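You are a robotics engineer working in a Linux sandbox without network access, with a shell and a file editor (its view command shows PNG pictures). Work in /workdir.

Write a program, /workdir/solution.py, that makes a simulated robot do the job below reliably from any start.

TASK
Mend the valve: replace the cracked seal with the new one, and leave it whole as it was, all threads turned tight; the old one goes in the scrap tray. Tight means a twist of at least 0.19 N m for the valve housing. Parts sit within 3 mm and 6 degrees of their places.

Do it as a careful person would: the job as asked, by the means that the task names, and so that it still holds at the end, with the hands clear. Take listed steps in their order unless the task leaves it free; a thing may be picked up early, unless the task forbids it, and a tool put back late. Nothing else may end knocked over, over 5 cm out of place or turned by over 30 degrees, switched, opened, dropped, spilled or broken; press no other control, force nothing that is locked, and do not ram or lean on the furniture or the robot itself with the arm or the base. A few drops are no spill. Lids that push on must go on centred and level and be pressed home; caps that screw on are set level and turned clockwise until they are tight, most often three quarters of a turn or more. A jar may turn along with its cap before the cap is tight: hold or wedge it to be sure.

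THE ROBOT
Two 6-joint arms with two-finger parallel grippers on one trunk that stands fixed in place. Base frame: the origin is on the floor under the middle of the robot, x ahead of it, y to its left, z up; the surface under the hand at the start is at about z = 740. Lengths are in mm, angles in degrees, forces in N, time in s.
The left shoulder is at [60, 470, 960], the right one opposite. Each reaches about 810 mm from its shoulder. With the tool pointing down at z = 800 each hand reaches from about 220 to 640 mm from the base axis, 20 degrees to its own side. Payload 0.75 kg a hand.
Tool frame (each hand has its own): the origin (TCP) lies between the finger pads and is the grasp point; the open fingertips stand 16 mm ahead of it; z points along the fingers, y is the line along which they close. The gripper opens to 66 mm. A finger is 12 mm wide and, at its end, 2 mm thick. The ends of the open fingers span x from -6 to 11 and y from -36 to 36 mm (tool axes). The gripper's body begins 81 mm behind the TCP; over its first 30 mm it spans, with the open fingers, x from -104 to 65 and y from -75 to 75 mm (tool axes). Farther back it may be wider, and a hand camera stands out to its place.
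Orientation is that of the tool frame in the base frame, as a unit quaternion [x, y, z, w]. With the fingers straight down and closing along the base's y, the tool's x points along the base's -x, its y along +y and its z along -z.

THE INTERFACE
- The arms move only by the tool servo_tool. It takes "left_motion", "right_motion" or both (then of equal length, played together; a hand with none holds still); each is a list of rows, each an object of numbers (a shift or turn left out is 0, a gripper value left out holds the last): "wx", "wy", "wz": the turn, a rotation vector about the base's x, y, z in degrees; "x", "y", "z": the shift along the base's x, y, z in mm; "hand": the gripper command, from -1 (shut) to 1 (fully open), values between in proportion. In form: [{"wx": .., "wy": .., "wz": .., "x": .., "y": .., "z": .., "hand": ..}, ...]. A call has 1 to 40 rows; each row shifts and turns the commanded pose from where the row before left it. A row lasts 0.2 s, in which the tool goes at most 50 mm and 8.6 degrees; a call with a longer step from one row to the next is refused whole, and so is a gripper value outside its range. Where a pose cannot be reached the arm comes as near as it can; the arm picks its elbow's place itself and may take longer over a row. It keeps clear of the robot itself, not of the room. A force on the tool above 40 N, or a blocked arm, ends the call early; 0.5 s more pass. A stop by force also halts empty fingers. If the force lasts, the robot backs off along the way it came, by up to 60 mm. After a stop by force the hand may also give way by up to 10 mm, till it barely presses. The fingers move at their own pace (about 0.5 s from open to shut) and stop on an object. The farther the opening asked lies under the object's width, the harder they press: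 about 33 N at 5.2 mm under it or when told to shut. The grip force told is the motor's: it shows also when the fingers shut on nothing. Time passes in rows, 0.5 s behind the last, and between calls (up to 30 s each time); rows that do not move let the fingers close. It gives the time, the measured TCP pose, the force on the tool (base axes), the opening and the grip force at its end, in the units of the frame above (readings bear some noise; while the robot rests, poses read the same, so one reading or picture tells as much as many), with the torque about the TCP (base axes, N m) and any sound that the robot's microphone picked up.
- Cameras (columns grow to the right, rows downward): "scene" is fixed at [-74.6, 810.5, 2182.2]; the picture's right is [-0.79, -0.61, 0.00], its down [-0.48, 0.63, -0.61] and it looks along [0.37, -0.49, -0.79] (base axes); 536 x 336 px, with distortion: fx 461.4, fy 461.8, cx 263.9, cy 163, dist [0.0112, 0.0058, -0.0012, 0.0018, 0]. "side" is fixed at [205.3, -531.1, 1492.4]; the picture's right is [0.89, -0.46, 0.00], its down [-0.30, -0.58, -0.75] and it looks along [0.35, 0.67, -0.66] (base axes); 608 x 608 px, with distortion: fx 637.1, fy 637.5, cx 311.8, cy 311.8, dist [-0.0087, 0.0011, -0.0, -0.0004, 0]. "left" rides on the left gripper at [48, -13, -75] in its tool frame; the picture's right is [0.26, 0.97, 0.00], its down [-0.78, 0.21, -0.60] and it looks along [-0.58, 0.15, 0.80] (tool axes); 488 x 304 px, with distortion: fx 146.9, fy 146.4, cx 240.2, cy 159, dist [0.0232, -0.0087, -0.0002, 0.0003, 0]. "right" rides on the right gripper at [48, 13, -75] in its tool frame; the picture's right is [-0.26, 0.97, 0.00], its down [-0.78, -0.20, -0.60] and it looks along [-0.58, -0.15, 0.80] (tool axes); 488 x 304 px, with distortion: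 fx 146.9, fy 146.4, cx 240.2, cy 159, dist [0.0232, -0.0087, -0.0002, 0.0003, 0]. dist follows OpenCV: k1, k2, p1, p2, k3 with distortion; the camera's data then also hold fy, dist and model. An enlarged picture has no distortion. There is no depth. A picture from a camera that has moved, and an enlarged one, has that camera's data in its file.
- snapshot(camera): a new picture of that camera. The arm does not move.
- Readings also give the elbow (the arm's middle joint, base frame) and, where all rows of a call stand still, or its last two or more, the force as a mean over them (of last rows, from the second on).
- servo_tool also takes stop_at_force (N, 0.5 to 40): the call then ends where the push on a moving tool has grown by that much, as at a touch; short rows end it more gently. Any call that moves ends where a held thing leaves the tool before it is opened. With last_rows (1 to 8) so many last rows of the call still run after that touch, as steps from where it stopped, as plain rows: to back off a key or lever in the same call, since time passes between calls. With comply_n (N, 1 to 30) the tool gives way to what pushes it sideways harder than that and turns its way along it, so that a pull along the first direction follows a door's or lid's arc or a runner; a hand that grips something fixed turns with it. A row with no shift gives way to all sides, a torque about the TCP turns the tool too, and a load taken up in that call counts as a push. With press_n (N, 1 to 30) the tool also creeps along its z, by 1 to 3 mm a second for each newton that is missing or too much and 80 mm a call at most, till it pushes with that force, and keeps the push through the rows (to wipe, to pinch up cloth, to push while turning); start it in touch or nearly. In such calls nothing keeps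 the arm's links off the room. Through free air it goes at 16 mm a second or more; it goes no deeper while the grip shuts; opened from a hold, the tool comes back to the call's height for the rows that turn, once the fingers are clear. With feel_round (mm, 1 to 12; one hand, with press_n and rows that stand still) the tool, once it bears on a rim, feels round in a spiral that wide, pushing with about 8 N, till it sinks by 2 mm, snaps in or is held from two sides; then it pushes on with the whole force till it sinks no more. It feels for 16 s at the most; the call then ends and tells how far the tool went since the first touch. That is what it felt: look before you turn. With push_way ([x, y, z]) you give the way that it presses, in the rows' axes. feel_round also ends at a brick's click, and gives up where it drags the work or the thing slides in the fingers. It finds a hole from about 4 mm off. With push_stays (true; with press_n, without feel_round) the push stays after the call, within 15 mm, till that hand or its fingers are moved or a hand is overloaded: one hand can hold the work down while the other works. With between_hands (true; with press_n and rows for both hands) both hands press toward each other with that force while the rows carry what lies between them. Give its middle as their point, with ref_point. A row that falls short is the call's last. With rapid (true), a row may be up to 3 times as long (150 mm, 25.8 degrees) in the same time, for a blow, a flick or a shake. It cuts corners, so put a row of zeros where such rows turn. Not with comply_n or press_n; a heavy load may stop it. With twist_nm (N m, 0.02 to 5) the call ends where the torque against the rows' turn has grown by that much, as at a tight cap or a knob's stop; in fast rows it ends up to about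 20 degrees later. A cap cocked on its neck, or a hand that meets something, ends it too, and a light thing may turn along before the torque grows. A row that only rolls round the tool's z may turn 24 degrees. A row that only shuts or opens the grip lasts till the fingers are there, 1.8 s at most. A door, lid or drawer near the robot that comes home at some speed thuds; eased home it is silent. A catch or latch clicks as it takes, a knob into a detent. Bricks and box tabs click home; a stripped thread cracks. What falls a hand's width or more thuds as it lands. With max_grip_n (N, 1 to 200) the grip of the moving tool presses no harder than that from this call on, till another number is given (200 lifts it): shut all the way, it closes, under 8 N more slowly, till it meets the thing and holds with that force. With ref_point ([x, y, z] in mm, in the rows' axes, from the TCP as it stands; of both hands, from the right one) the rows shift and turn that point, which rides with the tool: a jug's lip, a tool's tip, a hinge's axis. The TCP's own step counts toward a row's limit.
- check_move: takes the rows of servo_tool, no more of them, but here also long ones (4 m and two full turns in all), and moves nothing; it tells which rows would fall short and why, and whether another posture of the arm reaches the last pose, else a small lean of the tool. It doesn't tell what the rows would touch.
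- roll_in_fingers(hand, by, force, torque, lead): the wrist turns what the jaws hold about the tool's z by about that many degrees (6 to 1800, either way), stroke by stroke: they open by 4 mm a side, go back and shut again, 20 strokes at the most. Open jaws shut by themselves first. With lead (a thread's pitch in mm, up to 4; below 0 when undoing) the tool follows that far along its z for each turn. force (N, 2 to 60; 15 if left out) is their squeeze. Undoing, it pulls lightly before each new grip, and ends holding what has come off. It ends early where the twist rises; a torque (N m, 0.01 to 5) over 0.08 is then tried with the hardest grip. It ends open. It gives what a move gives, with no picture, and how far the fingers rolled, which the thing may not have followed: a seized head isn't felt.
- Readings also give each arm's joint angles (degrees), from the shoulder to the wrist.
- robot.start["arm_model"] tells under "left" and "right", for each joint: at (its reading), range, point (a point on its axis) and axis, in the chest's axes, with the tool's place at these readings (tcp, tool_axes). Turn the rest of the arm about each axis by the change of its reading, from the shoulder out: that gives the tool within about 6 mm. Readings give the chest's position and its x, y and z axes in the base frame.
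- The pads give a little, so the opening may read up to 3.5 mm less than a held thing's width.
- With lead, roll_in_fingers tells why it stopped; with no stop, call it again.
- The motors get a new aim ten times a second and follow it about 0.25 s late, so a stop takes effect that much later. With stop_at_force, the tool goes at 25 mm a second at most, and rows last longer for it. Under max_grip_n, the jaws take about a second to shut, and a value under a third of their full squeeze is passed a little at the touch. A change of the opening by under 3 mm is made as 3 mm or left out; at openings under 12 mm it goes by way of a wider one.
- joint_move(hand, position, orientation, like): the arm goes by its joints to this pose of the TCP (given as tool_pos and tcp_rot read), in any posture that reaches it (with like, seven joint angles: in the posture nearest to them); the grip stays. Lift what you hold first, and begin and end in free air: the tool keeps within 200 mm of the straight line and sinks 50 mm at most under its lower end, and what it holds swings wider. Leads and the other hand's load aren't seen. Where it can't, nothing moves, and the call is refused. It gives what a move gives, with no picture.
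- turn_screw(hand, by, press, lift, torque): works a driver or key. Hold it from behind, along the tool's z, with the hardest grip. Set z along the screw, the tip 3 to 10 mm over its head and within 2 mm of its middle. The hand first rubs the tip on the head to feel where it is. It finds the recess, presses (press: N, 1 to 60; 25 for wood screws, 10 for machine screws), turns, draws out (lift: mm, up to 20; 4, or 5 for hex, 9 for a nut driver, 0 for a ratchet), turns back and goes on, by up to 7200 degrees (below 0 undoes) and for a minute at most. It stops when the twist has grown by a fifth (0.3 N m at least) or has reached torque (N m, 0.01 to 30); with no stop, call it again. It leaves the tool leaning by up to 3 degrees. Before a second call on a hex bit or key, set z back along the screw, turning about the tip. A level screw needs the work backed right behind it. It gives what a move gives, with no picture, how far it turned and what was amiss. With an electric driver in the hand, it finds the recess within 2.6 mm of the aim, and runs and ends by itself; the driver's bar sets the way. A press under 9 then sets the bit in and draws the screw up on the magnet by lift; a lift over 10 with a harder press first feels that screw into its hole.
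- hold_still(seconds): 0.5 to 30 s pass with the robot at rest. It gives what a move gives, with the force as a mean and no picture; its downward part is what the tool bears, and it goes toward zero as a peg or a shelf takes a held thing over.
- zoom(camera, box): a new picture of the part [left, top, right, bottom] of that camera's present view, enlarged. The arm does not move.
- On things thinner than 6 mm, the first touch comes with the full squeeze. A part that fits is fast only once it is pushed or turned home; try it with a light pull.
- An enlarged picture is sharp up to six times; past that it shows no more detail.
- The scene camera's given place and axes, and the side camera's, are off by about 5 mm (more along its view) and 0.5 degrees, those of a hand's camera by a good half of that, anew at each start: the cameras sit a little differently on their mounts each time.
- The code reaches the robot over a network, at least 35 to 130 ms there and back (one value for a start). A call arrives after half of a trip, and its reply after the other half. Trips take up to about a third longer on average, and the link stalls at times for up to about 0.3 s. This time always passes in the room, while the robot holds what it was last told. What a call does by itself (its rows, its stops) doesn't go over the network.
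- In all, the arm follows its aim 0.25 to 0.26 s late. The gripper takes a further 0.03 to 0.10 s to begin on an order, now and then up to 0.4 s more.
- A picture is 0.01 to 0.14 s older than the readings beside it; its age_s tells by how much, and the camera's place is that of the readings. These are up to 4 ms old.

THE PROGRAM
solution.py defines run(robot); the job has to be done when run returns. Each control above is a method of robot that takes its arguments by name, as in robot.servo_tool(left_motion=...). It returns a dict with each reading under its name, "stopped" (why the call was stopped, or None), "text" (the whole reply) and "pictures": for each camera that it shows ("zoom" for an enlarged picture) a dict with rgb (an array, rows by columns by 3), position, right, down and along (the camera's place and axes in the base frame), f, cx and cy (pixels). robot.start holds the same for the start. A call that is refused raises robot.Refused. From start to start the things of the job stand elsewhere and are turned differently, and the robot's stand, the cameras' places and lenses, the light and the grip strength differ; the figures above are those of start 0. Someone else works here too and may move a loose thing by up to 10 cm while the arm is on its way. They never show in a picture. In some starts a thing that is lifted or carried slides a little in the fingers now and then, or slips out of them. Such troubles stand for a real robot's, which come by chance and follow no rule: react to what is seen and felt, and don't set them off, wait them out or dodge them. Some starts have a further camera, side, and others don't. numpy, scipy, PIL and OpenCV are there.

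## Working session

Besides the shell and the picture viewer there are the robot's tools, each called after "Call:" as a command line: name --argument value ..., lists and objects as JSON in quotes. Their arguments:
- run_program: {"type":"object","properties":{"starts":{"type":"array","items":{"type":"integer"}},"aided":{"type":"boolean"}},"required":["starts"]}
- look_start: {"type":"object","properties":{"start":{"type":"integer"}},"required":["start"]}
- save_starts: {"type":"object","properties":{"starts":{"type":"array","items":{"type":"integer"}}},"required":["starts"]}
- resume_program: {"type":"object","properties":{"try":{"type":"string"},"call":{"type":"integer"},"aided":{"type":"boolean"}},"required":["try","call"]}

Start 0 reads:
t: 0.0
left_tool_pos: [390.6, 324.3, 1102.1]
left_tcp_rot: [0.0, 1.0, 0.003, -0.005]
left_wrist_force: [-0.7, -0.1, -1.1]
left_moment: [-0.04, -0.08, 0.01]
left_gripper_width: 66.0
left_finger_force: 0.0
left_joint angles: [23.8, 1.4, 0.0, 80.3, -0.1, 99.0, 23.8]
left_elbow: [120.8, 442.9, 1258.0]
right_tool_pos: [352.8, -31.1, 1022.6]
right_tcp_rot: [-0.001, 1.0, -0.006, -0.005]
right_wrist_force: [0.0, 0.1, 0.1]
right_moment: [-0.07, 0.04, 0.01]
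right_gripper_width: 66.0
right_finger_force: 0.0
right_joint angles: [56.3, 40.3, 0.0, 35.8, 0.0, 104.8, 56.1]
right_elbow: [193.1, -271.2, 1150.0]
chest position: [-0.1, 0.2, 959.8]
chest axes: [[1.0, 0.0004, 0.0], [-0.0004, 1.0, 0.0], [0.0, 0.0, 1.0]]
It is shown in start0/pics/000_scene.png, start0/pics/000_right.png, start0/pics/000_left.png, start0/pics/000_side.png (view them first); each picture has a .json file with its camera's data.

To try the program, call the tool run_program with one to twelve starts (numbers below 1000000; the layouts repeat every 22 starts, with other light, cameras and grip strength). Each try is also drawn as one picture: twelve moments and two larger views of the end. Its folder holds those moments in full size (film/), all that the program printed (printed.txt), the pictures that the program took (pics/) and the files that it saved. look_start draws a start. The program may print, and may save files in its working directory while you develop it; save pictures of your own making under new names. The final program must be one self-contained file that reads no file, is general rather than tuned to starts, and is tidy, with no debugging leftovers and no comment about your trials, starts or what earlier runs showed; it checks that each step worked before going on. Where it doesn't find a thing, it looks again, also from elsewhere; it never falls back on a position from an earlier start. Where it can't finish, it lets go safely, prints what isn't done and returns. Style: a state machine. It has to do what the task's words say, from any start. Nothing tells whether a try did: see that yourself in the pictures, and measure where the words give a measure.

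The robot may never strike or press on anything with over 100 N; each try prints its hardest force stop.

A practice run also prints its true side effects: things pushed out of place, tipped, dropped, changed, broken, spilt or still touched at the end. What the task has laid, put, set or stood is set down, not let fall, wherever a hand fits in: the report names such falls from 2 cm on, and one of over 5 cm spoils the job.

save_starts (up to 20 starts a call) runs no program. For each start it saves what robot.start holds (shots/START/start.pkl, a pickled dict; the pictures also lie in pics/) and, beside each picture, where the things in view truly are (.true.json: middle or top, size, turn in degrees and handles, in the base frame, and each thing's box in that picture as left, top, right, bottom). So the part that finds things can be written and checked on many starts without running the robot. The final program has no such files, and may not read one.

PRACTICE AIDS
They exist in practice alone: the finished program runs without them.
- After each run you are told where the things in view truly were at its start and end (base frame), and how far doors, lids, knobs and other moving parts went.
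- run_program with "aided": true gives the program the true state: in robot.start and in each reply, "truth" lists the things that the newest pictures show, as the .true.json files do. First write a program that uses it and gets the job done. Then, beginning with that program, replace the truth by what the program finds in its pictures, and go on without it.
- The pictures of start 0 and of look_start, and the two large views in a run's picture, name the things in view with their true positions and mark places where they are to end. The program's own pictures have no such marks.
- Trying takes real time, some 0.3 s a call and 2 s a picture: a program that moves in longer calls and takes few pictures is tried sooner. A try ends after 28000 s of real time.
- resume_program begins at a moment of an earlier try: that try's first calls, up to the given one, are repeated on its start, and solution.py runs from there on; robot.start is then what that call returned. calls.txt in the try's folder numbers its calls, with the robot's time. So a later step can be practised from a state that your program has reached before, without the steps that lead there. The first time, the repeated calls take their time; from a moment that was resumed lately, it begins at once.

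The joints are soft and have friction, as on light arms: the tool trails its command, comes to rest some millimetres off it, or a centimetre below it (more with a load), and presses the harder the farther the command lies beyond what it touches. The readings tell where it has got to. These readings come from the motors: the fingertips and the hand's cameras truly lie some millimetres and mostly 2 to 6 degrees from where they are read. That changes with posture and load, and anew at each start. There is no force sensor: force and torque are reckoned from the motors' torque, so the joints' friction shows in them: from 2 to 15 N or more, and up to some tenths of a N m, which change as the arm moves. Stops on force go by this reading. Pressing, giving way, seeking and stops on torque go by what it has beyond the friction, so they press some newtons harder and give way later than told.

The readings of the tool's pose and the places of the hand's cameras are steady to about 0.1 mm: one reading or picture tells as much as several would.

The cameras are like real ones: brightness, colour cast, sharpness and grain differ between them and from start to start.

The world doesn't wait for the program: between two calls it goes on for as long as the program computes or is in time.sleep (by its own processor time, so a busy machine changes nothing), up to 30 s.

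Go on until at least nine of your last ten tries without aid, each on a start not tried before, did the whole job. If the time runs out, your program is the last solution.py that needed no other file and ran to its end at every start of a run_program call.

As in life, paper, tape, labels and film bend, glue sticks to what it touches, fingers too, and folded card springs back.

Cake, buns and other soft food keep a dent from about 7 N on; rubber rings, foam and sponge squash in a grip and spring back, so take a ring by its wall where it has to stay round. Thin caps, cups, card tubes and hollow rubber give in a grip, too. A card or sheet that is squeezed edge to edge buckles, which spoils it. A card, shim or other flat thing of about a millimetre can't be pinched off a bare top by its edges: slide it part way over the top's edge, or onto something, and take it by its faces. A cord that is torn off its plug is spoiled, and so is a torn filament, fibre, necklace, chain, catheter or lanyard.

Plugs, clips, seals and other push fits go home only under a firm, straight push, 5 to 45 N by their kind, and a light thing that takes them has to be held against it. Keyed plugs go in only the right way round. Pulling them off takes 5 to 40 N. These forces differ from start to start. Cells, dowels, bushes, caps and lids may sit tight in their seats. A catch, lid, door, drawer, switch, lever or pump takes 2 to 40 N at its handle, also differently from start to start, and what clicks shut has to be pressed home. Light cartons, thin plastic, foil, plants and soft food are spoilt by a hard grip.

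```bash
cd /workdir; ls -laR . | head -50; for f in start0/pics/*.json; do echo $f; cat $f; echo; done; python3 -c "import cv2, numpy, scipy, sys; print(cv2.__version__, numpy.__version__, scipy.__version__, sys.version)"; nproc; free -g
```

```text
.:
total 16
drwxr-xr-x  4 agent agent 4096 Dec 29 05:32 .
drwxr-xr-x 22 root  root  4096 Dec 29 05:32 ..
drwxr-xr-x  2 agent agent 4096 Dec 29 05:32 pics
drwxr-xr-x  3 agent agent 4096 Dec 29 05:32 start0

./pics:
total 8
drwxr-xr-x 2 agent agent 4096 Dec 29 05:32 .
drwxr-xr-x 4 agent agent 4096 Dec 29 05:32 ..

./start0:
total 12
drwxr-xr-x 3 agent agent 4096 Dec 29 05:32 .
drwxr-xr-x 4 agent agent 4096 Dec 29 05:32 ..
drwxr-xr-x 2 agent agent 4096 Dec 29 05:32 pics

./start0/pics:
total 1168
drwxr-xr-x 2 agent agent   4096 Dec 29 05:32 .
drwxr-xr-x 3 agent agent   4096 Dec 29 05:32 ..
-rw-r--r-- 1 agent agent    275 Jan  1  1970 000_left.json
-rw-r--r-- 1 agent agent 183925 Jan  1  1970 000_left.png
-rw-r--r-- 1 agent agent    277 Jan  1  1970 000_right.json
-rw-r--r-- 1 agent agent 232484 Jan  1  1970 000_right.png
-rw-r--r-- 1 agent agent    275 Jan  1  1970 000_scene.json
-rw-r--r-- 1 agent agent 219552 Jan  1  1970 000_scene.png
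-rw-r--r-- 1 agent agent    273 Jan  1  1970 000_side.json
-rw-r--r-- 1 agent agent 530443 Jan  1  1970 000_side.png
start0/pics/000_left.json
{"position": [342.9, 310.5, 1177.4], "right": [-0.2554, 0.9668, 0.0076], "down": [0.7814, 0.2017, 0.5907], "along": [0.5695, 0.1568, -0.8069], "f": 146.9, "cx": 240.2, "cy": 159.0, "fy": 146.4, "dist": [0.0232, -0.0087, -0.0002, 0.0003, 0], "model": "radial", "age_s": 0.047}
start0/pics/000_right.json
{"position": [305.1, -18.4, 1097.6], "right": [0.2544, 0.9669, -0.0152], "down": [0.7811, -0.1962, 0.5927], "along": [0.5701, -0.1626, -0.8053], "f": 146.9, "cx": 240.2, "cy": 159.0, "fy": 146.4, "dist": [0.0232, -0.0087, -0.0002, 0.0003, 0], "model": "radial", "age_s": 0.035}
start0/pics/000_scene.json
{"position": [-74.6, 810.5, 2182.2], "right": [-0.7941, -0.6078, 0.0], "down": [-0.4811, 0.6285, -0.6111], "along": [0.3715, -0.4853, -0.7915], "f": 461.4, "cx": 263.9, "cy": 163.0, "fy": 461.8, "dist": [0.0112, 0.0058, -0.0012, 0.0018, 0], "model": "radial", "age_s": 0.065}
start0/pics/000_side.json
{"position": [205.3, -531.1, 1492.4], "right": [0.8866, -0.4624, 0.0], "down": [-0.3038, -0.5826, -0.7539], "along": [0.3486, 0.6684, -0.657], "f": 637.1, "cx": 311.8, "cy": 311.8, "fy": 637.5, "dist": [-0.0087, 0.0011, -0.0, -0.0004, 0], "model": "radial", "age_s": 0.043}
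4.12.0 2.3.5 1.16.1 3.13.15 (main, Aug  5 2026, 12:25:43) [GCC 15.3.0]
2
               total        used        free      shared  buff/cache   available
Mem:               3           0           3           0           0           3
Swap:              0           0           0
```

View /workdir/start0/pics/000_scene.png

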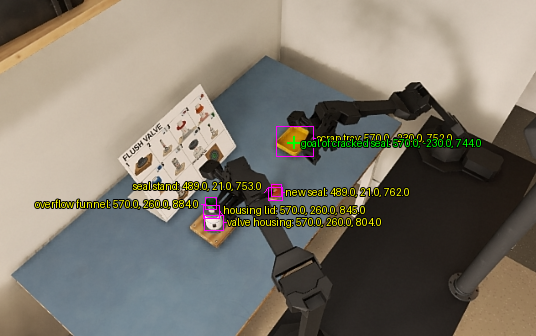

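View /workdir/start0/pics/000_side.png

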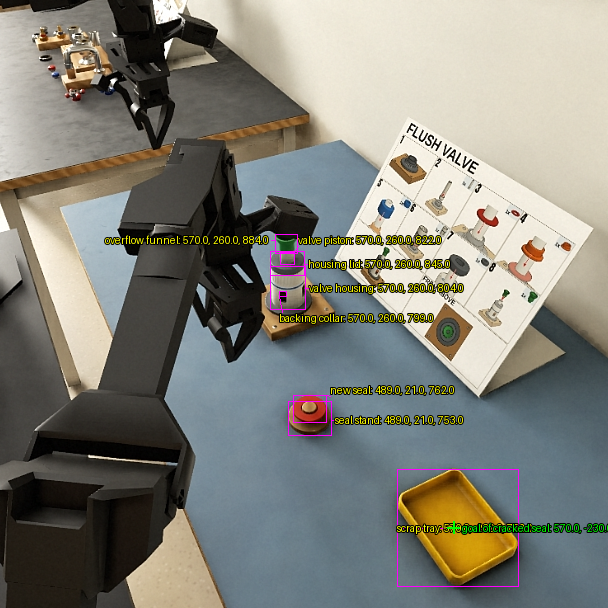

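View /workdir/start0/pics/000_right.png

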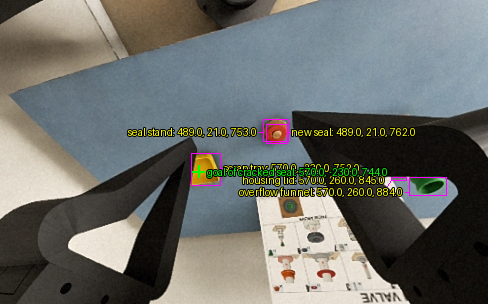

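View /workdir/start0/pics/000_left.png

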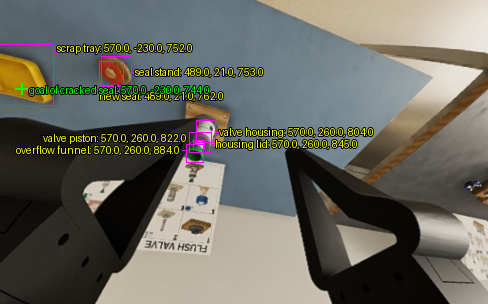

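Call:
save_starts --starts '[0,1,2,3,4,5,6,7,8,9,10,11,12,13,14,15,16,17,18,19]'

```text
shots/0: start.pkl, pics/000_scene.true.json, pics/000_right.true.json, pics/000_left.true.json, pics/000_side.true.json
shots/1: start.pkl, pics/000_scene.true.json, pics/000_right.true.json, pics/000_left.true.json, pics/000_side.true.json
shots/2: start.pkl, pics/000_scene.true.json, pics/000_right.true.json, pics/000_left.true.json, pics/000_side.true.json
shots/3: start.pkl, pics/000_scene.true.json, pics/000_right.true.json, pics/000_left.true.json, pics/000_side.true.json
shots/4: start.pkl, pics/000_scene.true.json, pics/000_right.true.json, pics/000_left.true.json, pics/000_side.true.json
shots/5: start.pkl, pics/000_scene.true.json, pics/000_right.true.json, pics/000_left.true.json, pics/000_side.true.json
shots/6: start.pkl, pics/000_scene.true.json, pics/000_right.true.json, pics/000_left.true.json, pics/000_side.true.json
shots/7: start.pkl, pics/000_scene.true.json, pics/000_right.true.json, pics/000_left.true.json, pics/000_side.true.json
shots/8: start.pkl, pics/000_scene.true.json, pics/000_right.true.json, pics/000_left.true.json, pics/000_side.true.json
shots/9: start.pkl, pics/000_scene.true.json, pics/000_right.true.json, pics/000_left.true.json, pics/000_side.true.json
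shots/10: start.pkl, pics/000_scene.true.json, pics/000_right.true.json, pics/000_left.true.json, pics/000_side.true.json
shots/11: start.pkl, pics/000_scene.true.json, pics/000_right.true.json, pics/000_left.true.json, pics/000_side.true.json
shots/12: start.pkl, pics/000_scene.true.json, pics/000_right.true.json, pics/000_left.true.json, pics/000_side.true.json
shots/13: start.pkl, pics/000_scene.true.json, pics/000_right.true.json, pics/000_left.true.json, pics/000_side.true.json
shots/14: start.pkl, pics/000_scene.true.json, pics/000_right.true.json, pics/000_left.true.json, pics/000_side.true.json
shots/15: start.pkl, pics/000_scene.true.json, pics/000_right.true.json, pics/000_left.true.json, pics/000_side.true.json
shots/16: start.pkl, pics/000_scene.true.json, pics/000_right.true.json, pics/000_left.true.json, pics/000_side.true.json
shots/17: start.pkl, pics/000_scene.true.json, pics/000_right.true.json, pics/000_left.true.json, pics/000_side.true.json
shots/18: start.pkl, pics/000_scene.true.json, pics/000_right.true.json, pics/000_left.true.json, pics/000_side.true.json
shots/19: start.pkl, pics/000_scene.true.json, pics/000_right.true.json, pics/000_left.true.json, pics/000_side.true.json
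```

```bash
cd /workdir; ls shots shots/0 shots/0/pics; cat shots/0/pics/*side*.true.json; python3 -c "
import pickle
d=pickle.load(open('shots/0/start.pkl','rb'))
for k,v in d.items():
    if k=='pictures':
        for c,p in v.items(): print(c,{a:(b if a!='rgb' else b.shape) for a,b in p.items()})
    else: print(k,v)
"
```

```text
shots:
0
1
10
11
12
13
14
15
16
17
18
19
2
3
4
5
6
7
8
9

shots/0:
pics
start.pkl

shots/0/pics:
000_left.json
000_left.png
000_left.true.json
000_right.json
000_right.png
000_right.true.json
000_scene.json
000_scene.png
000_scene.true.json
000_side.json
000_side.png
000_side.true.json
{"time_s": 0.0, "things": [{"name": "valve piston", "centre": [570.0, 260.0, 822.0], "size": [32.0, 32.0, 106.0], "yaw": -90.0, "tilt": 0, "foot_top_z": [769.0, 875.0], "box": [280, 252, 294, 264]}, {"name": "new seal", "centre": [489.0, 21.0, 762.0], "size": [50.0, 50.0, 4.0], "yaw": -112.0, "tilt": 0, "foot_top_z": [760.0, 764.0], "box": [293, 395, 326, 422]}, {"name": "backing collar", "centre": [570.0, 260.0, 799.0], "size": [44.0, 44.0, 16.0], "yaw": -90.0, "tilt": 0, "foot_top_z": [791.0, 807.0], "box": [279, 291, 286, 296]}, {"name": "valve housing", "centre": [570.0, 260.0, 804.0], "size": [59.0, 59.0, 76.0], "yaw": -90.0, "tilt": 0, "foot_top_z": [766.0, 842.0], "box": [270, 266, 305, 309]}, {"name": "housing lid", "centre": [570.0, 260.0, 845.0], "size": [59.0, 59.0, 18.0], "yaw": -90.0, "tilt": 0, "foot_top_z": [836.0, 854.0], "box": [270, 251, 304, 275]}, {"name": "overflow funnel", "centre": [570.0, 260.0, 884.0], "size": [38.0, 36.0, 38.0], "yaw": -90.0, "tilt": 0, "foot_top_z": [865.0, 903.0], "box": [275, 234, 297, 253]}, {"name": "scrap", "top": [570.0, -230.0, 744.0], "size": [124.0, 94.0], "yaw": -90.0}, {"name": "seal stand", "centre": [489.0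, 21.0, 753.0], "size": [64.0, 64.0, 27.0], "yaw": -112.0, "tilt": 0, "foot_top_z": [740.0, 767.0], "box": [288, 401, 331, 435]}, {"name": "scrap tray", "centre": [570.0, -230.0, 752.0], "size": [130.0, 100.0, 25.0], "yaw": -90.0, "tilt": 0, "foot_top_z": [740.0, 765.0], "box": [397, 469, 518, 586]}]}stopped None
text t: 0.0
left_tool_pos: [390.6, 324.3, 1102.1]
left_tcp_rot: [0.0, 1.0, 0.003, -0.005]
left_wrist_force: [-0.7, -0.1, -1.1]
left_moment: [-0.04, -0.08, 0.01]
left_gripper_width: 66.0
left_finger_force: 0.0
left_joint angles: [23.8, 1.4, 0.0, 80.3, -0.1, 99.0, 23.8]
left_elbow: [120.8, 442.9, 1258.0]
right_tool_pos: [352.8, -31.1, 1022.6]
right_tcp_rot: [-0.001, 1.0, -0.006, -0.005]
right_wrist_force: [0.0, 0.1, 0.1]
right_moment: [-0.07, 0.04, 0.01]
right_gripper_width: 66.0
right_finger_force: 0.0
right_joint angles: [56.3, 40.3, 0.0, 35.8, 0.0, 104.8, 56.1]
right_elbow: [193.1, -271.2, 1150.0]
chest position: [-0.1, 0.2, 959.8]
chest axes: [[1.0, 0.0004, 0.0], [-0.0004, 1.0, 0.0], [0.0, 0.0, 1.0]]
t 0.0
left_tool_pos [390.6, 324.3, 1102.1]
left_tcp_rot [0.0, 1.0, 0.003, -0.005]
left_wrist_force [-0.7, -0.1, -1.1]
left_moment [-0.04, -0.08, 0.01]
left_gripper_width 66.0
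left_finger_force 0.0
left_joint angles [23.8, 1.4, 0.0, 80.3, -0.1, 99.0, 23.8]
left_elbow [120.8, 442.9, 1258.0]
right_tool_pos [352.8, -31.1, 1022.6]
right_tcp_rot [-0.001, 1.0, -0.006, -0.005]
right_wrist_force [0.0, 0.1, 0.1]
right_moment [-0.07, 0.04, 0.01]
right_gripper_width 66.0
right_finger_force 0.0
right_joint angles [56.3, 40.3, 0.0, 35.8, 0.0, 104.8, 56.1]
right_elbow [193.1, -271.2, 1150.0]
chest position [-0.1, 0.2, 959.8]
chest axes [[1.0, 0.0004, 0.0], [-0.0004, 1.0, 0.0], [0.0, 0.0, 1.0]]
scene {'position': array([ -74.6,  810.5, 2182.2]), 'right': array([-0.7941, -0.6078,  0.    ]), 'down': array([-0.4811,  0.6285, -0.6111]), 'along': array([ 0.3715, -0.4853, -0.7915]), 'f': 461.4, 'cx': 263.9, 'cy': 163.0, 'fy': 461.8, 'dist': array([ 0.0112,  0.0058, -0.0012,  0.0018,  0.    ]), 'model': 'radial', 'age_s': 0.065, 'rgb': (336, 536, 3)}
right {'position': array([ 305.1,  -18.4, 1097.6]), 'right': array([ 0.2544,  0.9669, -0.0152]), 'down': array([ 0.7811, -0.1962,  0.5927]), 'along': array([ 0.5701, -0.1626, -0.8053]), 'f': 146.9, 'cx': 240.2, 'cy': 159.0, 'fy': 146.4, 'dist': array([ 0.0232, -0.0087, -0.0002,  0.0003,  0.    ]), 'model': 'radial', 'age_s': 0.035, 'rgb': (304, 488, 3)}
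left {'position': array([ 342.9,  310.5, 1177.4]), 'right': array([-0.2554,  0.9668,  0.0076]), 'down': array([0.7814, 0.2017, 0.5907]), 'along': array([ 0.5695,  0.1568, -0.8069]), 'f': 146.9, 'cx': 240.2, 'cy': 159.0, 'fy': 146.4, 'dist': array([ 0.0232, -0.0087, -0.0002,  0.0003,  0.    ]), 'model': 'radial', 'age_s': 0.047, 'rgb': (304, 488, 3)}
side {'position': array([ 205.3, -531.1, 1492.4]), 'right': array([ 0.8866, -0.4624,  0.    ]), 'down': array([-0.3038, -0.5826, -0.7539]), 'along': array([ 0.3486,  0.6684, -0.657 ]), 'f': 637.1, 'cx': 311.8, 'cy': 311.8, 'fy': 637.5, 'dist': array([-0.0087,  0.0011, -0.    , -0.0004,  0.    ]), 'model': 'radial', 'age_s': 0.043, 'rgb': (608, 608, 3)}
arm_model {'left': {'at': [23.83, 1.41, 0.0, 80.27, -0.08, 98.97, 23.77], 'range': [[-175.0, 175.0], [-104.0, 70.0], [0.0, 0.0], [2.0, 178.0], [-175.0, 175.0], [-105.0, 126.0], [-175.0, 175.0]], 'point': [[60.0, 470.0, -48.0], [60.0, 470.0, 0.0], [60.0, 470.0, 0.0], [121.2, 443.0, 298.4], [302.2, 363.0, 327.4], [392.7, 323.0, 341.9], [391.7, 323.6, 237.1]], 'axis': [[0.0, 0.0, -1.0], [0.4041, 0.9147, 0.0], [0.0, 0.0, 0.0], [0.4041, 0.9147, 0.0], [-0.9051, 0.3998, -0.1448], [0.4039, 0.9148, 0.0014], [0.0097, -0.0059, 0.9999]], 'slides': [False, False, False, False, False, False, False], 'tcp': [390.9, 324.2, 142.1], 'tool_axes': [[-1.0, 0.0001, 0.0089], [0.0002, 1.0, 0.0059], [-0.0089, 0.0059, -0.9999]]}, 'right': {'at': [56.28, 40.27, 0.0, 35.82, 0.03, 104.83, 56.14], 'range': [[-175.0, 175.0], [-104.0, 70.0], [0.0, 0.0], [2.0, 178.0], [-175.0, 175.0], [-105.0, 126.0], [-175.0, 175.0]], 'point': [[60.0, -470.0, -48.1], [60.0, -470.0, 0.0], [60.0, -470.0, 0.0], [192.9, -270.9, 190.4], [300.6, -109.4, 238.5], [354.5, -28.7, 262.5], [353.5, -30.0, 157.8]], 'axis': [[0.0, 0.0, 1.0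], [-0.8318, 0.5551, 0.0], [0.0, 0.0, 0.0], [-0.8318, 0.5551, 0.0], [0.5388, 0.8074, 0.2403], [-0.8319, 0.555, 0.0005], [-0.0093, -0.013, -0.9999]], 'slides': [False, False, False, False, False, False, False], 'tcp': [352.7, -31.3, 62.8], 'tool_axes': [[-1.0, -0.0018, 0.0085], [-0.0019, 0.9999, -0.013], [-0.0085, -0.013, -0.9999]]}}
```

```bash
cd /workdir; cat > show_starts.py <<'E'
import json,pickle,glob,sys
for s in range(22):
    try: d=pickle.load(open(f'shots/{s}/start.pkl','rb'))
    except: continue
    th={}
    for f in glob.glob(f'shots/{s}/pics/*.true.json'):
        for t in json.load(open(f))['things']: th[t['name']]=t
    print('---',s,list(d['pictures']),'L',d['left_tool_pos'],'R',d['right_tool_pos'],'chest',d['chest position'], 'scene',d['pictures']['scene']['position'])
    for n,t in sorted(th.items()): print('   ',n,t.get('centre',t.get('top')),t['size'],t['yaw'],t.get('foot_top_z'))
E
python3 show_starts.py | head -130
```

```text
--- 0 ['scene', 'right', 'left', 'side'] L [390.6, 324.3, 1102.1] R [352.8, -31.1, 1022.6] chest [-0.1, 0.2, 959.8] scene [ -74.6  810.5 2182.2]
    backing collar [570.0, 260.0, 799.0] [44.0, 44.0, 16.0] -90.0 [791.0, 807.0]
    housing lid [570.0, 260.0, 845.0] [59.0, 59.0, 18.0] -90.0 [836.0, 854.0]
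    new seal [489.0, 21.0, 762.0] [50.0, 50.0, 4.0] -112.0 [760.0, 764.0]
    overflow funnel [570.0, 260.0, 884.0] [38.0, 36.0, 38.0] -90.0 [865.0, 903.0]
    scrap [570.0, -230.0, 744.0] [124.0, 94.0] -90.0 None
    scrap tray [570.0, -230.0, 752.0] [130.0, 100.0, 25.0] -90.0 [740.0, 765.0]
    seal stand [489.0, 21.0, 753.0] [64.0, 64.0, 27.0] -112.0 [740.0, 767.0]
    valve housing [570.0, 260.0, 804.0] [59.0, 59.0, 76.0] -90.0 [766.0, 842.0]
    valve piston [570.0, 260.0, 822.0] [32.0, 32.0, 106.0] -90.0 [769.0, 875.0]
--- 1 ['scene', 'right', 'left', 'side'] L [414.1, 406.4, 1063.1] R [353.9, -16.6, 1022.4] chest [0.1, 0.1, 960.0] scene [ -50.4 -406.  1916.7]
    cracked seal [520.0, 310.0, 789.0] [50.0, 50.0, 4.0] -90.0 [787.0, 791.0]
    housing lid [520.0, 310.0, 845.0] [59.0, 59.0, 18.0] -90.0 [836.0, 854.0]
    new seal [532.0, 38.0, 762.0] [50.0, 50.0, 4.0] -80.0 [760.0, 764.0]
    overflow funnel [520.0, 310.0, 884.0] [38.0, 36.0, 38.0] -90.0 [865.0, 903.0]
    scrap [520.0, -180.0, 744.0] [124.0, 94.0] -90.0 None
    scrap tray [520.0, -180.0, 752.0] [130.0, 100.0, 25.0] -90.0 [740.0, 765.0]
    seal stand [532.0, 38.0, 753.0] [64.0, 64.0, 27.0] -80.0 [740.0, 767.0]
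    valve housing [520.0, 310.0, 804.0] [59.0, 59.0, 76.0] -90.0 [766.0, 842.0]
    valve piston [520.0, 310.0, 822.0] [32.0, 32.0, 106.0] -90.0 [769.0, 875.0]
--- 2 ['scene', 'right', 'left', 'side'] L [291.7, 202.1, 1141.9] R [348.9, -60.5, 1023.8] chest [0.1, -0.0, 960.0] scene [-732.6 1300.1 2082.5]
    housing lid [470.0, 210.0, 845.0] [59.0, 59.0, 18.0] -90.0 [836.0, 854.0]
    leaflet [675.0, 166.0, 873.0] [420.0, 193.0, 265.0] -77.0 [740.0, 1005.0]
    new seal [435.0, -18.0, 762.0] [50.0, 50.0, 4.0] -57.0 [760.0, 764.0]
    overflow funnel [470.0, 210.0, 884.0] [38.0, 36.0, 38.0] -90.0 [865.0, 903.0]
    scrap [470.0, -280.0, 744.0] [124.0, 94.0] -90.0 None
    scrap tray [470.0, -280.0, 752.0] [130.0, 100.0, 25.0] -90.0 [740.0, 765.0]
    seal stand [435.0, -18.0, 753.0] [64.0, 64.0, 27.0] -57.0 [740.0, 767.0]
    valve housing [470.0, 210.0, 804.0] [59.0, 59.0, 76.0] -90.0 [766.0, 842.0]
    valve piston [470.0, 210.0, 822.0] [32.0, 32.0, 106.0] -90.0 [769.0, 875.0]
--- 3 ['scene', 'right', 'left', 'side'] L [395.6, 385.6, 1057.5] R [289.3, 19.7, 1022.2] chest [0.0, 0.0, 959.9] scene [ 346.5  732.5 1452.6]
    backing collar [520.0, 310.0, 799.0] [44.0, 44.0, 16.0] -90.0 [791.0, 807.0]
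    cracked seal [520.0, 310.0, 789.0] [50.0, 50.0, 4.0] -90.0 [787.0, 791.0]
    housing lid [520.0, 310.0, 845.0] [59.0, 59.0, 18.0] -90.0 [836.0, 854.0]
    new seal [368.0, 131.0, 762.0] [50.0, 50.0, 4.0] -86.0 [760.0, 764.0]
    overflow funnel [520.0, 310.0, 884.0] [38.0, 36.0, 38.0] -90.0 [865.0, 903.0]
    scrap [520.0, -180.0, 744.0] [124.0, 94.0] -90.0 None
    scrap tray [520.0, -180.0, 752.0] [130.0, 100.0, 25.0] -90.0 [740.0, 765.0]
    seal stand [368.0, 131.0, 753.0] [64.0, 64.0, 27.0] -86.0 [740.0, 767.0]
    valve housing [520.0, 310.0, 804.0] [59.0, 59.0, 76.0] -90.0 [766.0, 842.0]
    valve piston [520.0, 310.0, 822.0] [32.0, 32.0, 106.0] -90.0 [769.0, 875.0]
--- 4 ['scene', 'right', 'left', 'side'] L [364.5, 455.2, 1105.0] R [290.1, -7.8, 1071.4] chest [0.1, -0.1, 960.1] scene [-367.2 -431.6 2235.5]
    cracked seal [520.0, 310.0, 789.0] [50.0, 50.0, 4.0] -90.0 [787.0, 791.0]
    housing lid [520.0, 310.0, 845.0] [59.0, 59.0, 18.0] -90.0 [836.0, 854.0]
    new seal [493.0, 149.0, 762.0] [50.0, 50.0, 4.0] -58.0 [760.0, 764.0]
    overflow funnel [520.0, 310.0, 884.0] [38.0, 36.0, 38.0] -90.0 [865.0, 903.0]
    scrap [520.0, -180.0, 744.0] [124.0, 94.0] -90.0 None
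    scrap tray [520.0, -180.0, 752.0] [130.0, 100.0, 25.0] -90.0 [740.0, 765.0]
    seal stand [493.0, 149.0, 753.0] [64.0, 64.0, 27.0] -58.0 [740.0, 767.0]
    valve housing [520.0, 310.0, 804.0] [59.0, 59.0, 76.0] -90.0 [766.0, 842.0]
    valve piston [520.0, 310.0, 822.0] [32.0, 32.0, 106.0] -90.0 [769.0, 875.0]
--- 5 ['scene', 'right', 'left', 'side'] L [315.2, 311.1, 1057.0] R [352.5, -35.3, 1024.0] chest [-0.0, 0.2, 960.1] scene [-116.8  770.9 1642.3]
    backing collar [570.0, 310.0, 799.0] [44.0, 44.0, 16.0] -90.0 [791.0, 807.0]
    cracked seal [570.0, 310.0, 789.0] [50.0, 50.0, 4.0] -90.0 [787.0, 791.0]
    housing lid [570.0, 310.0, 845.0] [59.0, 59.0, 18.0] -90.0 [836.0, 854.0]
    new seal [438.0, 92.0, 762.0] [50.0, 50.0, 4.0] -63.0 [760.0, 764.0]
    overflow funnel [570.0, 310.0, 884.0] [38.0, 36.0, 38.0] -90.0 [865.0, 903.0]
    scrap [570.0, -180.0, 744.0] [124.0, 94.0] -90.0 None
    scrap tray [570.0, -180.0, 752.0] [130.0, 100.0, 25.0] -90.0 [740.0, 765.0]
    seal stand [438.0, 92.0, 753.0] [64.0, 64.0, 27.0] -63.0 [740.0, 767.0]
    valve housing [570.0, 310.0, 804.0] [59.0, 59.0, 76.0] -90.0 [766.0, 842.0]
    valve piston [570.0, 310.0, 822.0] [32.0, 32.0, 106.0] -90.0 [769.0, 875.0]
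--- 6 ['scene', 'right', 'left', 'side'] L [316.0, 332.4, 1118.4] R [290.3, 0.8, 1049.5] chest [-0.1, -0.1, 960.3] scene [ 185.2  713.4 1427.6]
    backing collar [470.0, 310.0, 799.0] [44.0, 44.0, 16.0] -90.0 [791.0, 807.0]
    cracked seal [470.0, 310.0, 789.0] [50.0, 50.0, 4.0] -90.0 [787.0, 791.0]
    housing lid [470.0, 310.0, 845.0] [59.0, 59.0, 18.0] -90.0 [836.0, 854.0]
    new seal [427.0, 78.0, 762.0] [50.0, 50.0, 4.0] -80.0 [760.0, 764.0]
    overflow funnel [470.0, 310.0, 884.0] [38.0, 36.0, 38.0] -90.0 [865.0, 903.0]
    scrap [470.0, -180.0, 744.0] [124.0, 94.0] -90.0 None
    scrap tray [470.0, -180.0, 752.0] [130.0, 100.0, 25.0] -90.0 [740.0, 765.0]
    seal stand [427.0, 78.0, 753.0] [64.0, 64.0, 27.0] -80.0 [740.0, 767.0]
    valve housing [470.0, 310.0, 804.0] [59.0, 59.0, 76.0] -90.0 [766.0, 842.0]
    valve piston [470.0, 310.0, 822.0] [32.0, 32.0, 106.0] -90.0 [769.0, 875.0]
--- 7 ['scene', 'right', 'left', 'side'] L [401.7, 397.4, 1047.1] R [348.9, -59.5, 1023.7] chest [0.0, -0.1, 959.9] scene [ 214.6 -382.6 1662.9]
    housing lid [570.0, 260.0, 845.0] [59.0, 59.0, 18.0] -90.0 [836.0, 854.0]
    leaflet [741.0, -8.0, 873.0] [420.0, 193.0, 265.0] -91.0 [740.0, 1005.0]
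    new seal [466.0, -18.0, 762.0] [50.0, 50.0, 4.0] -128.0 [760.0, 764.0]
    overflow funnel [570.0, 260.0, 884.0] [38.0, 36.0, 38.0] -90.0 [865.0, 903.0]
    scrap [570.0, -230.0, 744.0] [124.0, 94.0] -90.0 None
    scrap tray [570.0, -230.0, 752.0] [130.0, 100.0, 25.0] -90.0 [740.0, 765.0]
    seal stand [466.0, -18.0, 753.0] [64.0, 64.0, 27.0] -128.0 [740.0, 767.0]
    valve housing [570.0, 260.0, 804.0] [59.0, 59.0, 76.0] -90.0 [766.0, 842.0]
    valve piston [570.0, 260.0, 822.0] [32.0, 32.0, 106.0] -90.0 [769.0, 875.0]
--- 8 ['scene', 'right', 'left', 'side'] L [298.9, 293.0, 1136.1] R [352.6, -31.5, 1023.1] chest [0.0, 0.2, 960.0] scene [-138.9  616.6 1791.6]
    cracked seal [570.0, 310.0, 789.0] [50.0, 50.0, 4.0] -90.0 [787.0, 791.0]
    housing lid [570.0, 310.0, 845.0] [59.0, 59.0, 18.0] -90.0 [836.0, 854.0]
    new seal [420.0, 139.0, 762.0] [50.0, 50.0, 4.0] -113.0 [760.0, 764.0]
    overflow funnel [570.0, 310.0, 884.0] [38.0, 36.0, 38.0] -90.0 [865.0, 903.0]
    scrap [570.0, -180.0, 744.0] [124.0, 94.0] -90.0 None
    scrap tray [570.0, -180.0, 752.0] [130.0, 100.0, 25.0] -90.0 [740.0, 765.0]
    seal stand [420.0, 139.0, 753.0] [64.0, 64.0, 27.0] -113.0 [740.0, 767.0]
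    valve housing [570.0, 310.0, 804.0] [59.0, 59.0, 76.0] -90.0 [766.0, 842.0]
    valve piston [570.0, 310.0, 822.0] [32.0, 32.0, 106.0] -90.0 [769.0, 875.0]
--- 9 ['scene', 'right', 'left', 'side'] L [307.8, 471.7, 1048.7] R [289.4, 9.5, 1022.8] chest [-0.2, -0.1, 959.9] scene [-252.8 -642.4 2145.6]
    cracked seal [520.0, 360.0, 789.0] [50.0, 50.0, 4.0] -90.0 [787.0, 791.0]
    housing lid [520.0, 360.0, 845.0] [59.0, 59.0, 18.0] -90.0 [836.0, 854.0]
    new seal [435.0, 167.0, 762.0] [50.0, 50.0, 4.0] -58.0 [760.0, 764.0]
    overflow funnel [520.0, 360.0, 884.0] [38.0, 36.0, 38.0] -90.0 [865.0, 903.0]
    scrap [520.0, -130.0, 744.0] [124.0, 94.0] -90.0 None
    scrap tray [520.0, -130.0, 752.0] [130.0, 100.0, 25.0] -90.0 [740.0, 765.0]
    seal stand [435.0, 167.0, 753.0] [64.0, 64.0, 27.0] -58.0 [740.0, 767.0]
    valve housing [520.0, 360.0, 804.0] [59.0, 59.0, 76.0] -90.0 [766.0, 842.0]
    valve piston [520.0, 360.0, 822.0] [32.0, 32.0, 106.0] -90.0 [769.0, 875.0]
--- 10 ['scene', 'right', 'left', 'side'] L [368.9, 450.9, 1111.3] R [395.9, -470.6, 1036.3] chest [0.0, -0.0, 960.0] scene [-193.2 -435.2 1519.7]
    housing lid [470.0, 310.0, 845.0] [59.0, 59.0, 18.0] -90.0 [836.0, 854.0]
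    new seal [451.0, -19.0, 762.0] [50.0, 50.0, 4.0] -58.0 [760.0, 764.0]
    overflow funnel [470.0, 310.0, 884.0] [38.0, 36.0, 38.0] -90.0 [865.0, 903.0]
    scrap [470.0, -180.0, 744.0] [124.0, 94.0] -90.0 None
    scrap tray [470.0, -180.0, 752.0] [130.0, 100.0, 25.0] -90.0 [740.0, 765.0]
    valve housing [470.0, 310.0, 804.0] [59.0, 59.0, 76.0] -90.0 [766.0, 842.0]
    valve piston [470.0, 310.0, 822.0] [32.0, 32.0, 106.0] -90.0 [769.0, 875.0]
--- 11 ['scene', 'right', 'left', 'side'] L [297.0, 362.6, 1076.7] R [289.7, -10.8, 1063.3] chest [0.0, -0.0, 960.0] scene [ 446.6  796.2 1386.9]
    backing collar [520.0, 310.0, 799.0] [44.0, 44.0, 16.0] -90.0 [791.0, 807.0]
    cracked seal [520.0, 310.0, 789.0] [50.0, 50.0, 4.0] -90.0 [787.0, 791.0]
    housing lid [520.0, 310.0, 845.0] [59.0, 59.0, 18.0] -90.0 [836.0, 854.0]
    new seal [523.0, 87.0, 762.0] [50.0, 50.0, 4.0] -66.0 [760.0, 764.0]
    overflow funnel [520.0, 310.0, 884.0] [38.0, 36.0, 38.0] -90.0 [865.0, 903.0]
    scrap [520.0, -180.0, 744.0] [124.0, 94.0] -90.0 None
    scrap tray [520.0, -180.0, 752.0] [130.0, 100.0, 25.0] -90.0 [740.0, 765.0]
    seal stand [523.0, 87.0, 753.0] [64.0, 64.0, 27.0] -66.0 [740.0, 767.0]
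    valve housing [520.0, 310.0, 804.0] [59.0, 59.0, 76.0] -90.0 [766.0, 842.0]
    valve piston [520.0, 310.0, 822.0] [32.0, 32.0, 106.0] -90.0 [769.0, 875.0]
--- 12 ['scene', 'right', 'left', 'side'] L [328.0, 260.2, 1073.2] R [289.3, 12.6, 1023.1] chest [-0.0, -0.0, 960.0] scene [ 287.1  738.1 1387.5]
    housing lid [520.0, 260.0, 845.0] [59.0, 59.0, 18.0] -90.0 [836.0, 854.0]
    new seal [519.0, -58.0, 762.0] [50.0, 50.0, 4.0] -79.0 [760.0, 764.0]
    overflow funnel [520.0, 260.0, 884.0] [38.0, 36.0, 38.0] -90.0 [865.0, 903.0]
    scrap [520.0, -230.0, 744.0] [124.0, 94.0] -90.0 None
    scrap tray [520.0, -230.0, 752.0] [130.0, 100.0, 25.0] -90.0 [740.0, 765.0]
    seal stand [519.0, -58.0, 753.0] [64.0, 64.0, 27.0] -79.0 [740.0, 767.0]
    valve housing [520.0, 260.0, 804.0] [59.0, 59.0, 76.0] -90.0 [766.0, 842.0]
```

Call:
save_starts --starts '[20,21]'

```text
shots/20: start.pkl, pics/000_scene.true.json, pics/000_right.true.json, pics/000_left.true.json, pics/000_side.true.json
shots/21: start.pkl, pics/000_scene.true.json, pics/000_right.true.json, pics/000_left.true.json, pics/000_side.true.json
```

```bash
cd /workdir; cat > show_starts.py <<'E'
import json,pickle,glob,sys
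for s in range(22):
    try: d=pickle.load(open(f'shots/{s}/start.pkl','rb'))
    except: continue
    th={}
    for f in glob.glob(f'shots/{s}/pics/*.true.json'):
        for t in json.load(open(f))['things']: th[t['name']]=t
    g=lambda n: (th[n].get('centre')[:2]+[th[n]['yaw']]) if n in th else None
    print(s,len(d['pictures']),'V',g('valve housing'),'N',g('new seal'),'T',g('scrap tray'),'Lf',g('leaflet'),'L',[int(x) for x in d['left_tool_pos']],'R',[int(x) for x in d['right_tool_pos']], set(th)-{'backing collar','cracked seal','housing lid','new seal','overflow funnel','scrap','scrap tray','seal stand','valve housing','valve piston','leaflet'})
E
python3 show_starts.py
cat > solution.py <<'E'
def run(robot):
    r=robot.zoom(camera="side", box=[330,110,600,400])
    r=robot.zoom(camera="side", box=[370,120,490,240])
    r=robot.zoom(camera="side", box=[460,170,590,300])
    r=robot.zoom(camera="side", box=[345,190,465,310])
    r=robot.zoom(camera="side", box=[420,240,560,380])
    r=robot.zoom(camera="side", box=[235,225,345,345])
    r=robot.zoom(camera="side", box=[260,365,360,465])
    print(r['text'])
    print({k:v for k,v in r['pictures']['zoom'].items() if k!='rgb'}, r['pictures']['zoom']['rgb'].shape)
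E
```

```text
0 4 V [570.0, 260.0, -90.0] N [489.0, 21.0, -112.0] T [570.0, -230.0, -90.0] Lf None L [390, 324, 1102] R [352, -31, 1022] set()
1 4 V [520.0, 310.0, -90.0] N [532.0, 38.0, -80.0] T [520.0, -180.0, -90.0] Lf None L [414, 406, 1063] R [353, -16, 1022] set()
2 4 V [470.0, 210.0, -90.0] N [435.0, -18.0, -57.0] T [470.0, -280.0, -90.0] Lf [675.0, 166.0, -77.0] L [291, 202, 1141] R [348, -60, 1023] set()
3 4 V [520.0, 310.0, -90.0] N [368.0, 131.0, -86.0] T [520.0, -180.0, -90.0] Lf None L [395, 385, 1057] R [289, 19, 1022] set()
4 4 V [520.0, 310.0, -90.0] N [493.0, 149.0, -58.0] T [520.0, -180.0, -90.0] Lf None L [364, 455, 1105] R [290, -7, 1071] set()
5 4 V [570.0, 310.0, -90.0] N [438.0, 92.0, -63.0] T [570.0, -180.0, -90.0] Lf None L [315, 311, 1057] R [352, -35, 1024] set()
6 4 V [470.0, 310.0, -90.0] N [427.0, 78.0, -80.0] T [470.0, -180.0, -90.0] Lf None L [316, 332, 1118] R [290, 0, 1049] set()
7 4 V [570.0, 260.0, -90.0] N [466.0, -18.0, -128.0] T [570.0, -230.0, -90.0] Lf [741.0, -8.0, -91.0] L [401, 397, 1047] R [348, -59, 1023] set()
8 4 V [570.0, 310.0, -90.0] N [420.0, 139.0, -113.0] T [570.0, -180.0, -90.0] Lf None L [298, 293, 1136] R [352, -31, 1023] set()
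9 4 V [520.0, 360.0, -90.0] N [435.0, 167.0, -58.0] T [520.0, -130.0, -90.0] Lf None L [307, 471, 1048] R [289, 9, 1022] set()
10 4 V [470.0, 310.0, -90.0] N [451.0, -19.0, -58.0] T [470.0, -180.0, -90.0] Lf None L [368, 450, 1111] R [395, -470, 1036] set()
11 4 V [520.0, 310.0, -90.0] N [523.0, 87.0, -66.0] T [520.0, -180.0, -90.0] Lf None L [297, 362, 1076] R [289, -10, 1063] set()
12 4 V [520.0, 260.0, -90.0] N [519.0, -58.0, -79.0] T [520.0, -230.0, -90.0] Lf None L [328, 260, 1073] R [289, 12, 1023] set()
13 4 V [470.0, 310.0, -90.0] N [475.0, 83.0, -67.0] T [470.0, -180.0, -90.0] Lf None L [297, 356, 1101] R [396, -469, 1036] set()
14 4 V [520.0, 260.0, -90.0] N [463.0, 38.0, -53.0] T [520.0, -230.0, -90.0] Lf None L [275, 222, 1131] R [350, -52, 1023] set()
15 4 V [570.0, 310.0, -90.0] N [603.0, 35.0, -88.0] T None Lf None L [385, 367, 1069] R [290, -9, 1050] set()
16 4 V [520.0, 210.0, -90.0] N [498.0, -105.0, -60.0] T None Lf None L [328, 259, 1096] R [287, -40, 1048] set()
17 4 V [520.0, 310.0, -90.0] N [543.0, -11.0, -106.0] T [520.0, -180.0, -90.0] Lf None L [327, 313, 1120] R [289, 16, 1023] set()
18 4 V [520.0, 310.0, -90.0] N [491.0, 124.0, -97.0] T [520.0, -180.0, -90.0] Lf None L [361, 392, 1100] R [289, -2, 1023] set()
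19 4 V [470.0, 260.0, -90.0] N [485.0, 89.0, -115.0] T [470.0, -230.0, -90.0] Lf None L [367, 396, 1116] R [289, -2, 1023] set()
20 4 V [470.0, 260.0, -90.0] N [448.0, 4.0, -60.0] T [470.0, -230.0, -90.0] Lf [726.0, 51.0, -97.0] L [342, 386, 1053] R [354, -14, 1022] set()
21 4 V [520.0, 210.0, -90.0] N [424.0, -82.0, -104.0] T [520.0, -280.0, -90.0] Lf [716.0, -1.0, -85.0] L [359, 293, 1104] R [353, -19, 1022] set()
```

Call:
run_program --starts '[0]' --aided true

```text
start 0: the program ran to its end; ended at 0 s after 7 calls; force stops 0; side effects: none; picture: runs/003_start0/film.png
truly, at the start (base frame, mm): valve piston middle [570.0, 260.0, 822.0], turned -90.0 degrees; new seal middle [489.0, 21.0, 762.0], turned -112.0 degrees; backing collar middle [570.0, 260.0, 799.0], turned -90.0 degrees; valve housing middle [570.0, 260.0, 804.0], turned -90.0 degrees; housing lid middle [570.0, 260.0, 845.0], turned -90.0 degrees; overflow funnel middle [570.0, 260.0, 884.0], turned -90.0 degrees; scrap top [570.0, -230.0, 744.0], turned -90.0 degrees; seal stand middle [489.0, 21.0, 753.0], turned -112.0 degrees; scrap tray middle [570.0, -230.0, 752.0], turned -90.0 degrees
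truly, at the end (base frame, mm): valve piston middle [570.0, 260.0, 822.0], turned -90.0 degrees; new seal middle [489.0, 21.0, 762.0], turned -112.0 degrees; backing collar middle [570.0, 260.0, 799.0], turned -90.0 degrees; valve housing middle [570.0, 260.0, 804.0], turned -90.0 degrees; housing lid middle [570.0, 260.0, 845.0], turned -90.0 degrees; overflow funnel middle [570.0, 260.0, 884.0], turned -90.0 degrees; scrap top [570.0, -230.0, 744.0], turned -90.0 degrees; seal stand middle [489.0, 21.0, 753.0], turned -112.0 degrees; scrap tray middle [570.0, -230.0, 752.0], turned -90.0 degrees
6.08 times; it has an f, cx and cy of its own
{'position': array([ 205.3, -531.1, 1492.4]), 'right': array([ 0.8866, -0.4624,  0.    ]), 'down': array([-0.3038, -0.5826, -0.7539]), 'along': array([ 0.3486,  0.6684, -0.657 ]), 'f': 3872.0, 'cx': 314.9, 'cy': -323.1, 'age_s': 0.081} (608, 608, 3)
```

```bash
cd /workdir; ls -R runs/003_start0; cat runs/003_start0/calls.txt
```

```text
runs/003_start0:
calls.txt
film
film.png
pics
printed.txt
solution.py

runs/003_start0/film:
00_0s.png
01_0s.png
02_0s.png
03_0s.png
04_0s.png
05_0s.png
06_0s.png
07_0s.png
08_0s.png
09_0s.png
10_0s.png
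11_0s.png

runs/003_start0/pics:
000_left.json
000_left.png
000_right.json
000_right.png
000_scene.json
000_scene.png
000_side.json
000_side.png
001_zoom.json
001_zoom.png
002_zoom.json
002_zoom.png
003_zoom.json
003_zoom.png
004_zoom.json
004_zoom.png
005_zoom.json
005_zoom.png
006_zoom.json
006_zoom.png
007_zoom.json
007_zoom.png
1 0.1 s zoom
2 0.1 s zoom
3 0.2 s zoom
4 0.2 s zoom
5 0.3 s zoom
6 0.3 s zoom
7 0.4 s zoom
```

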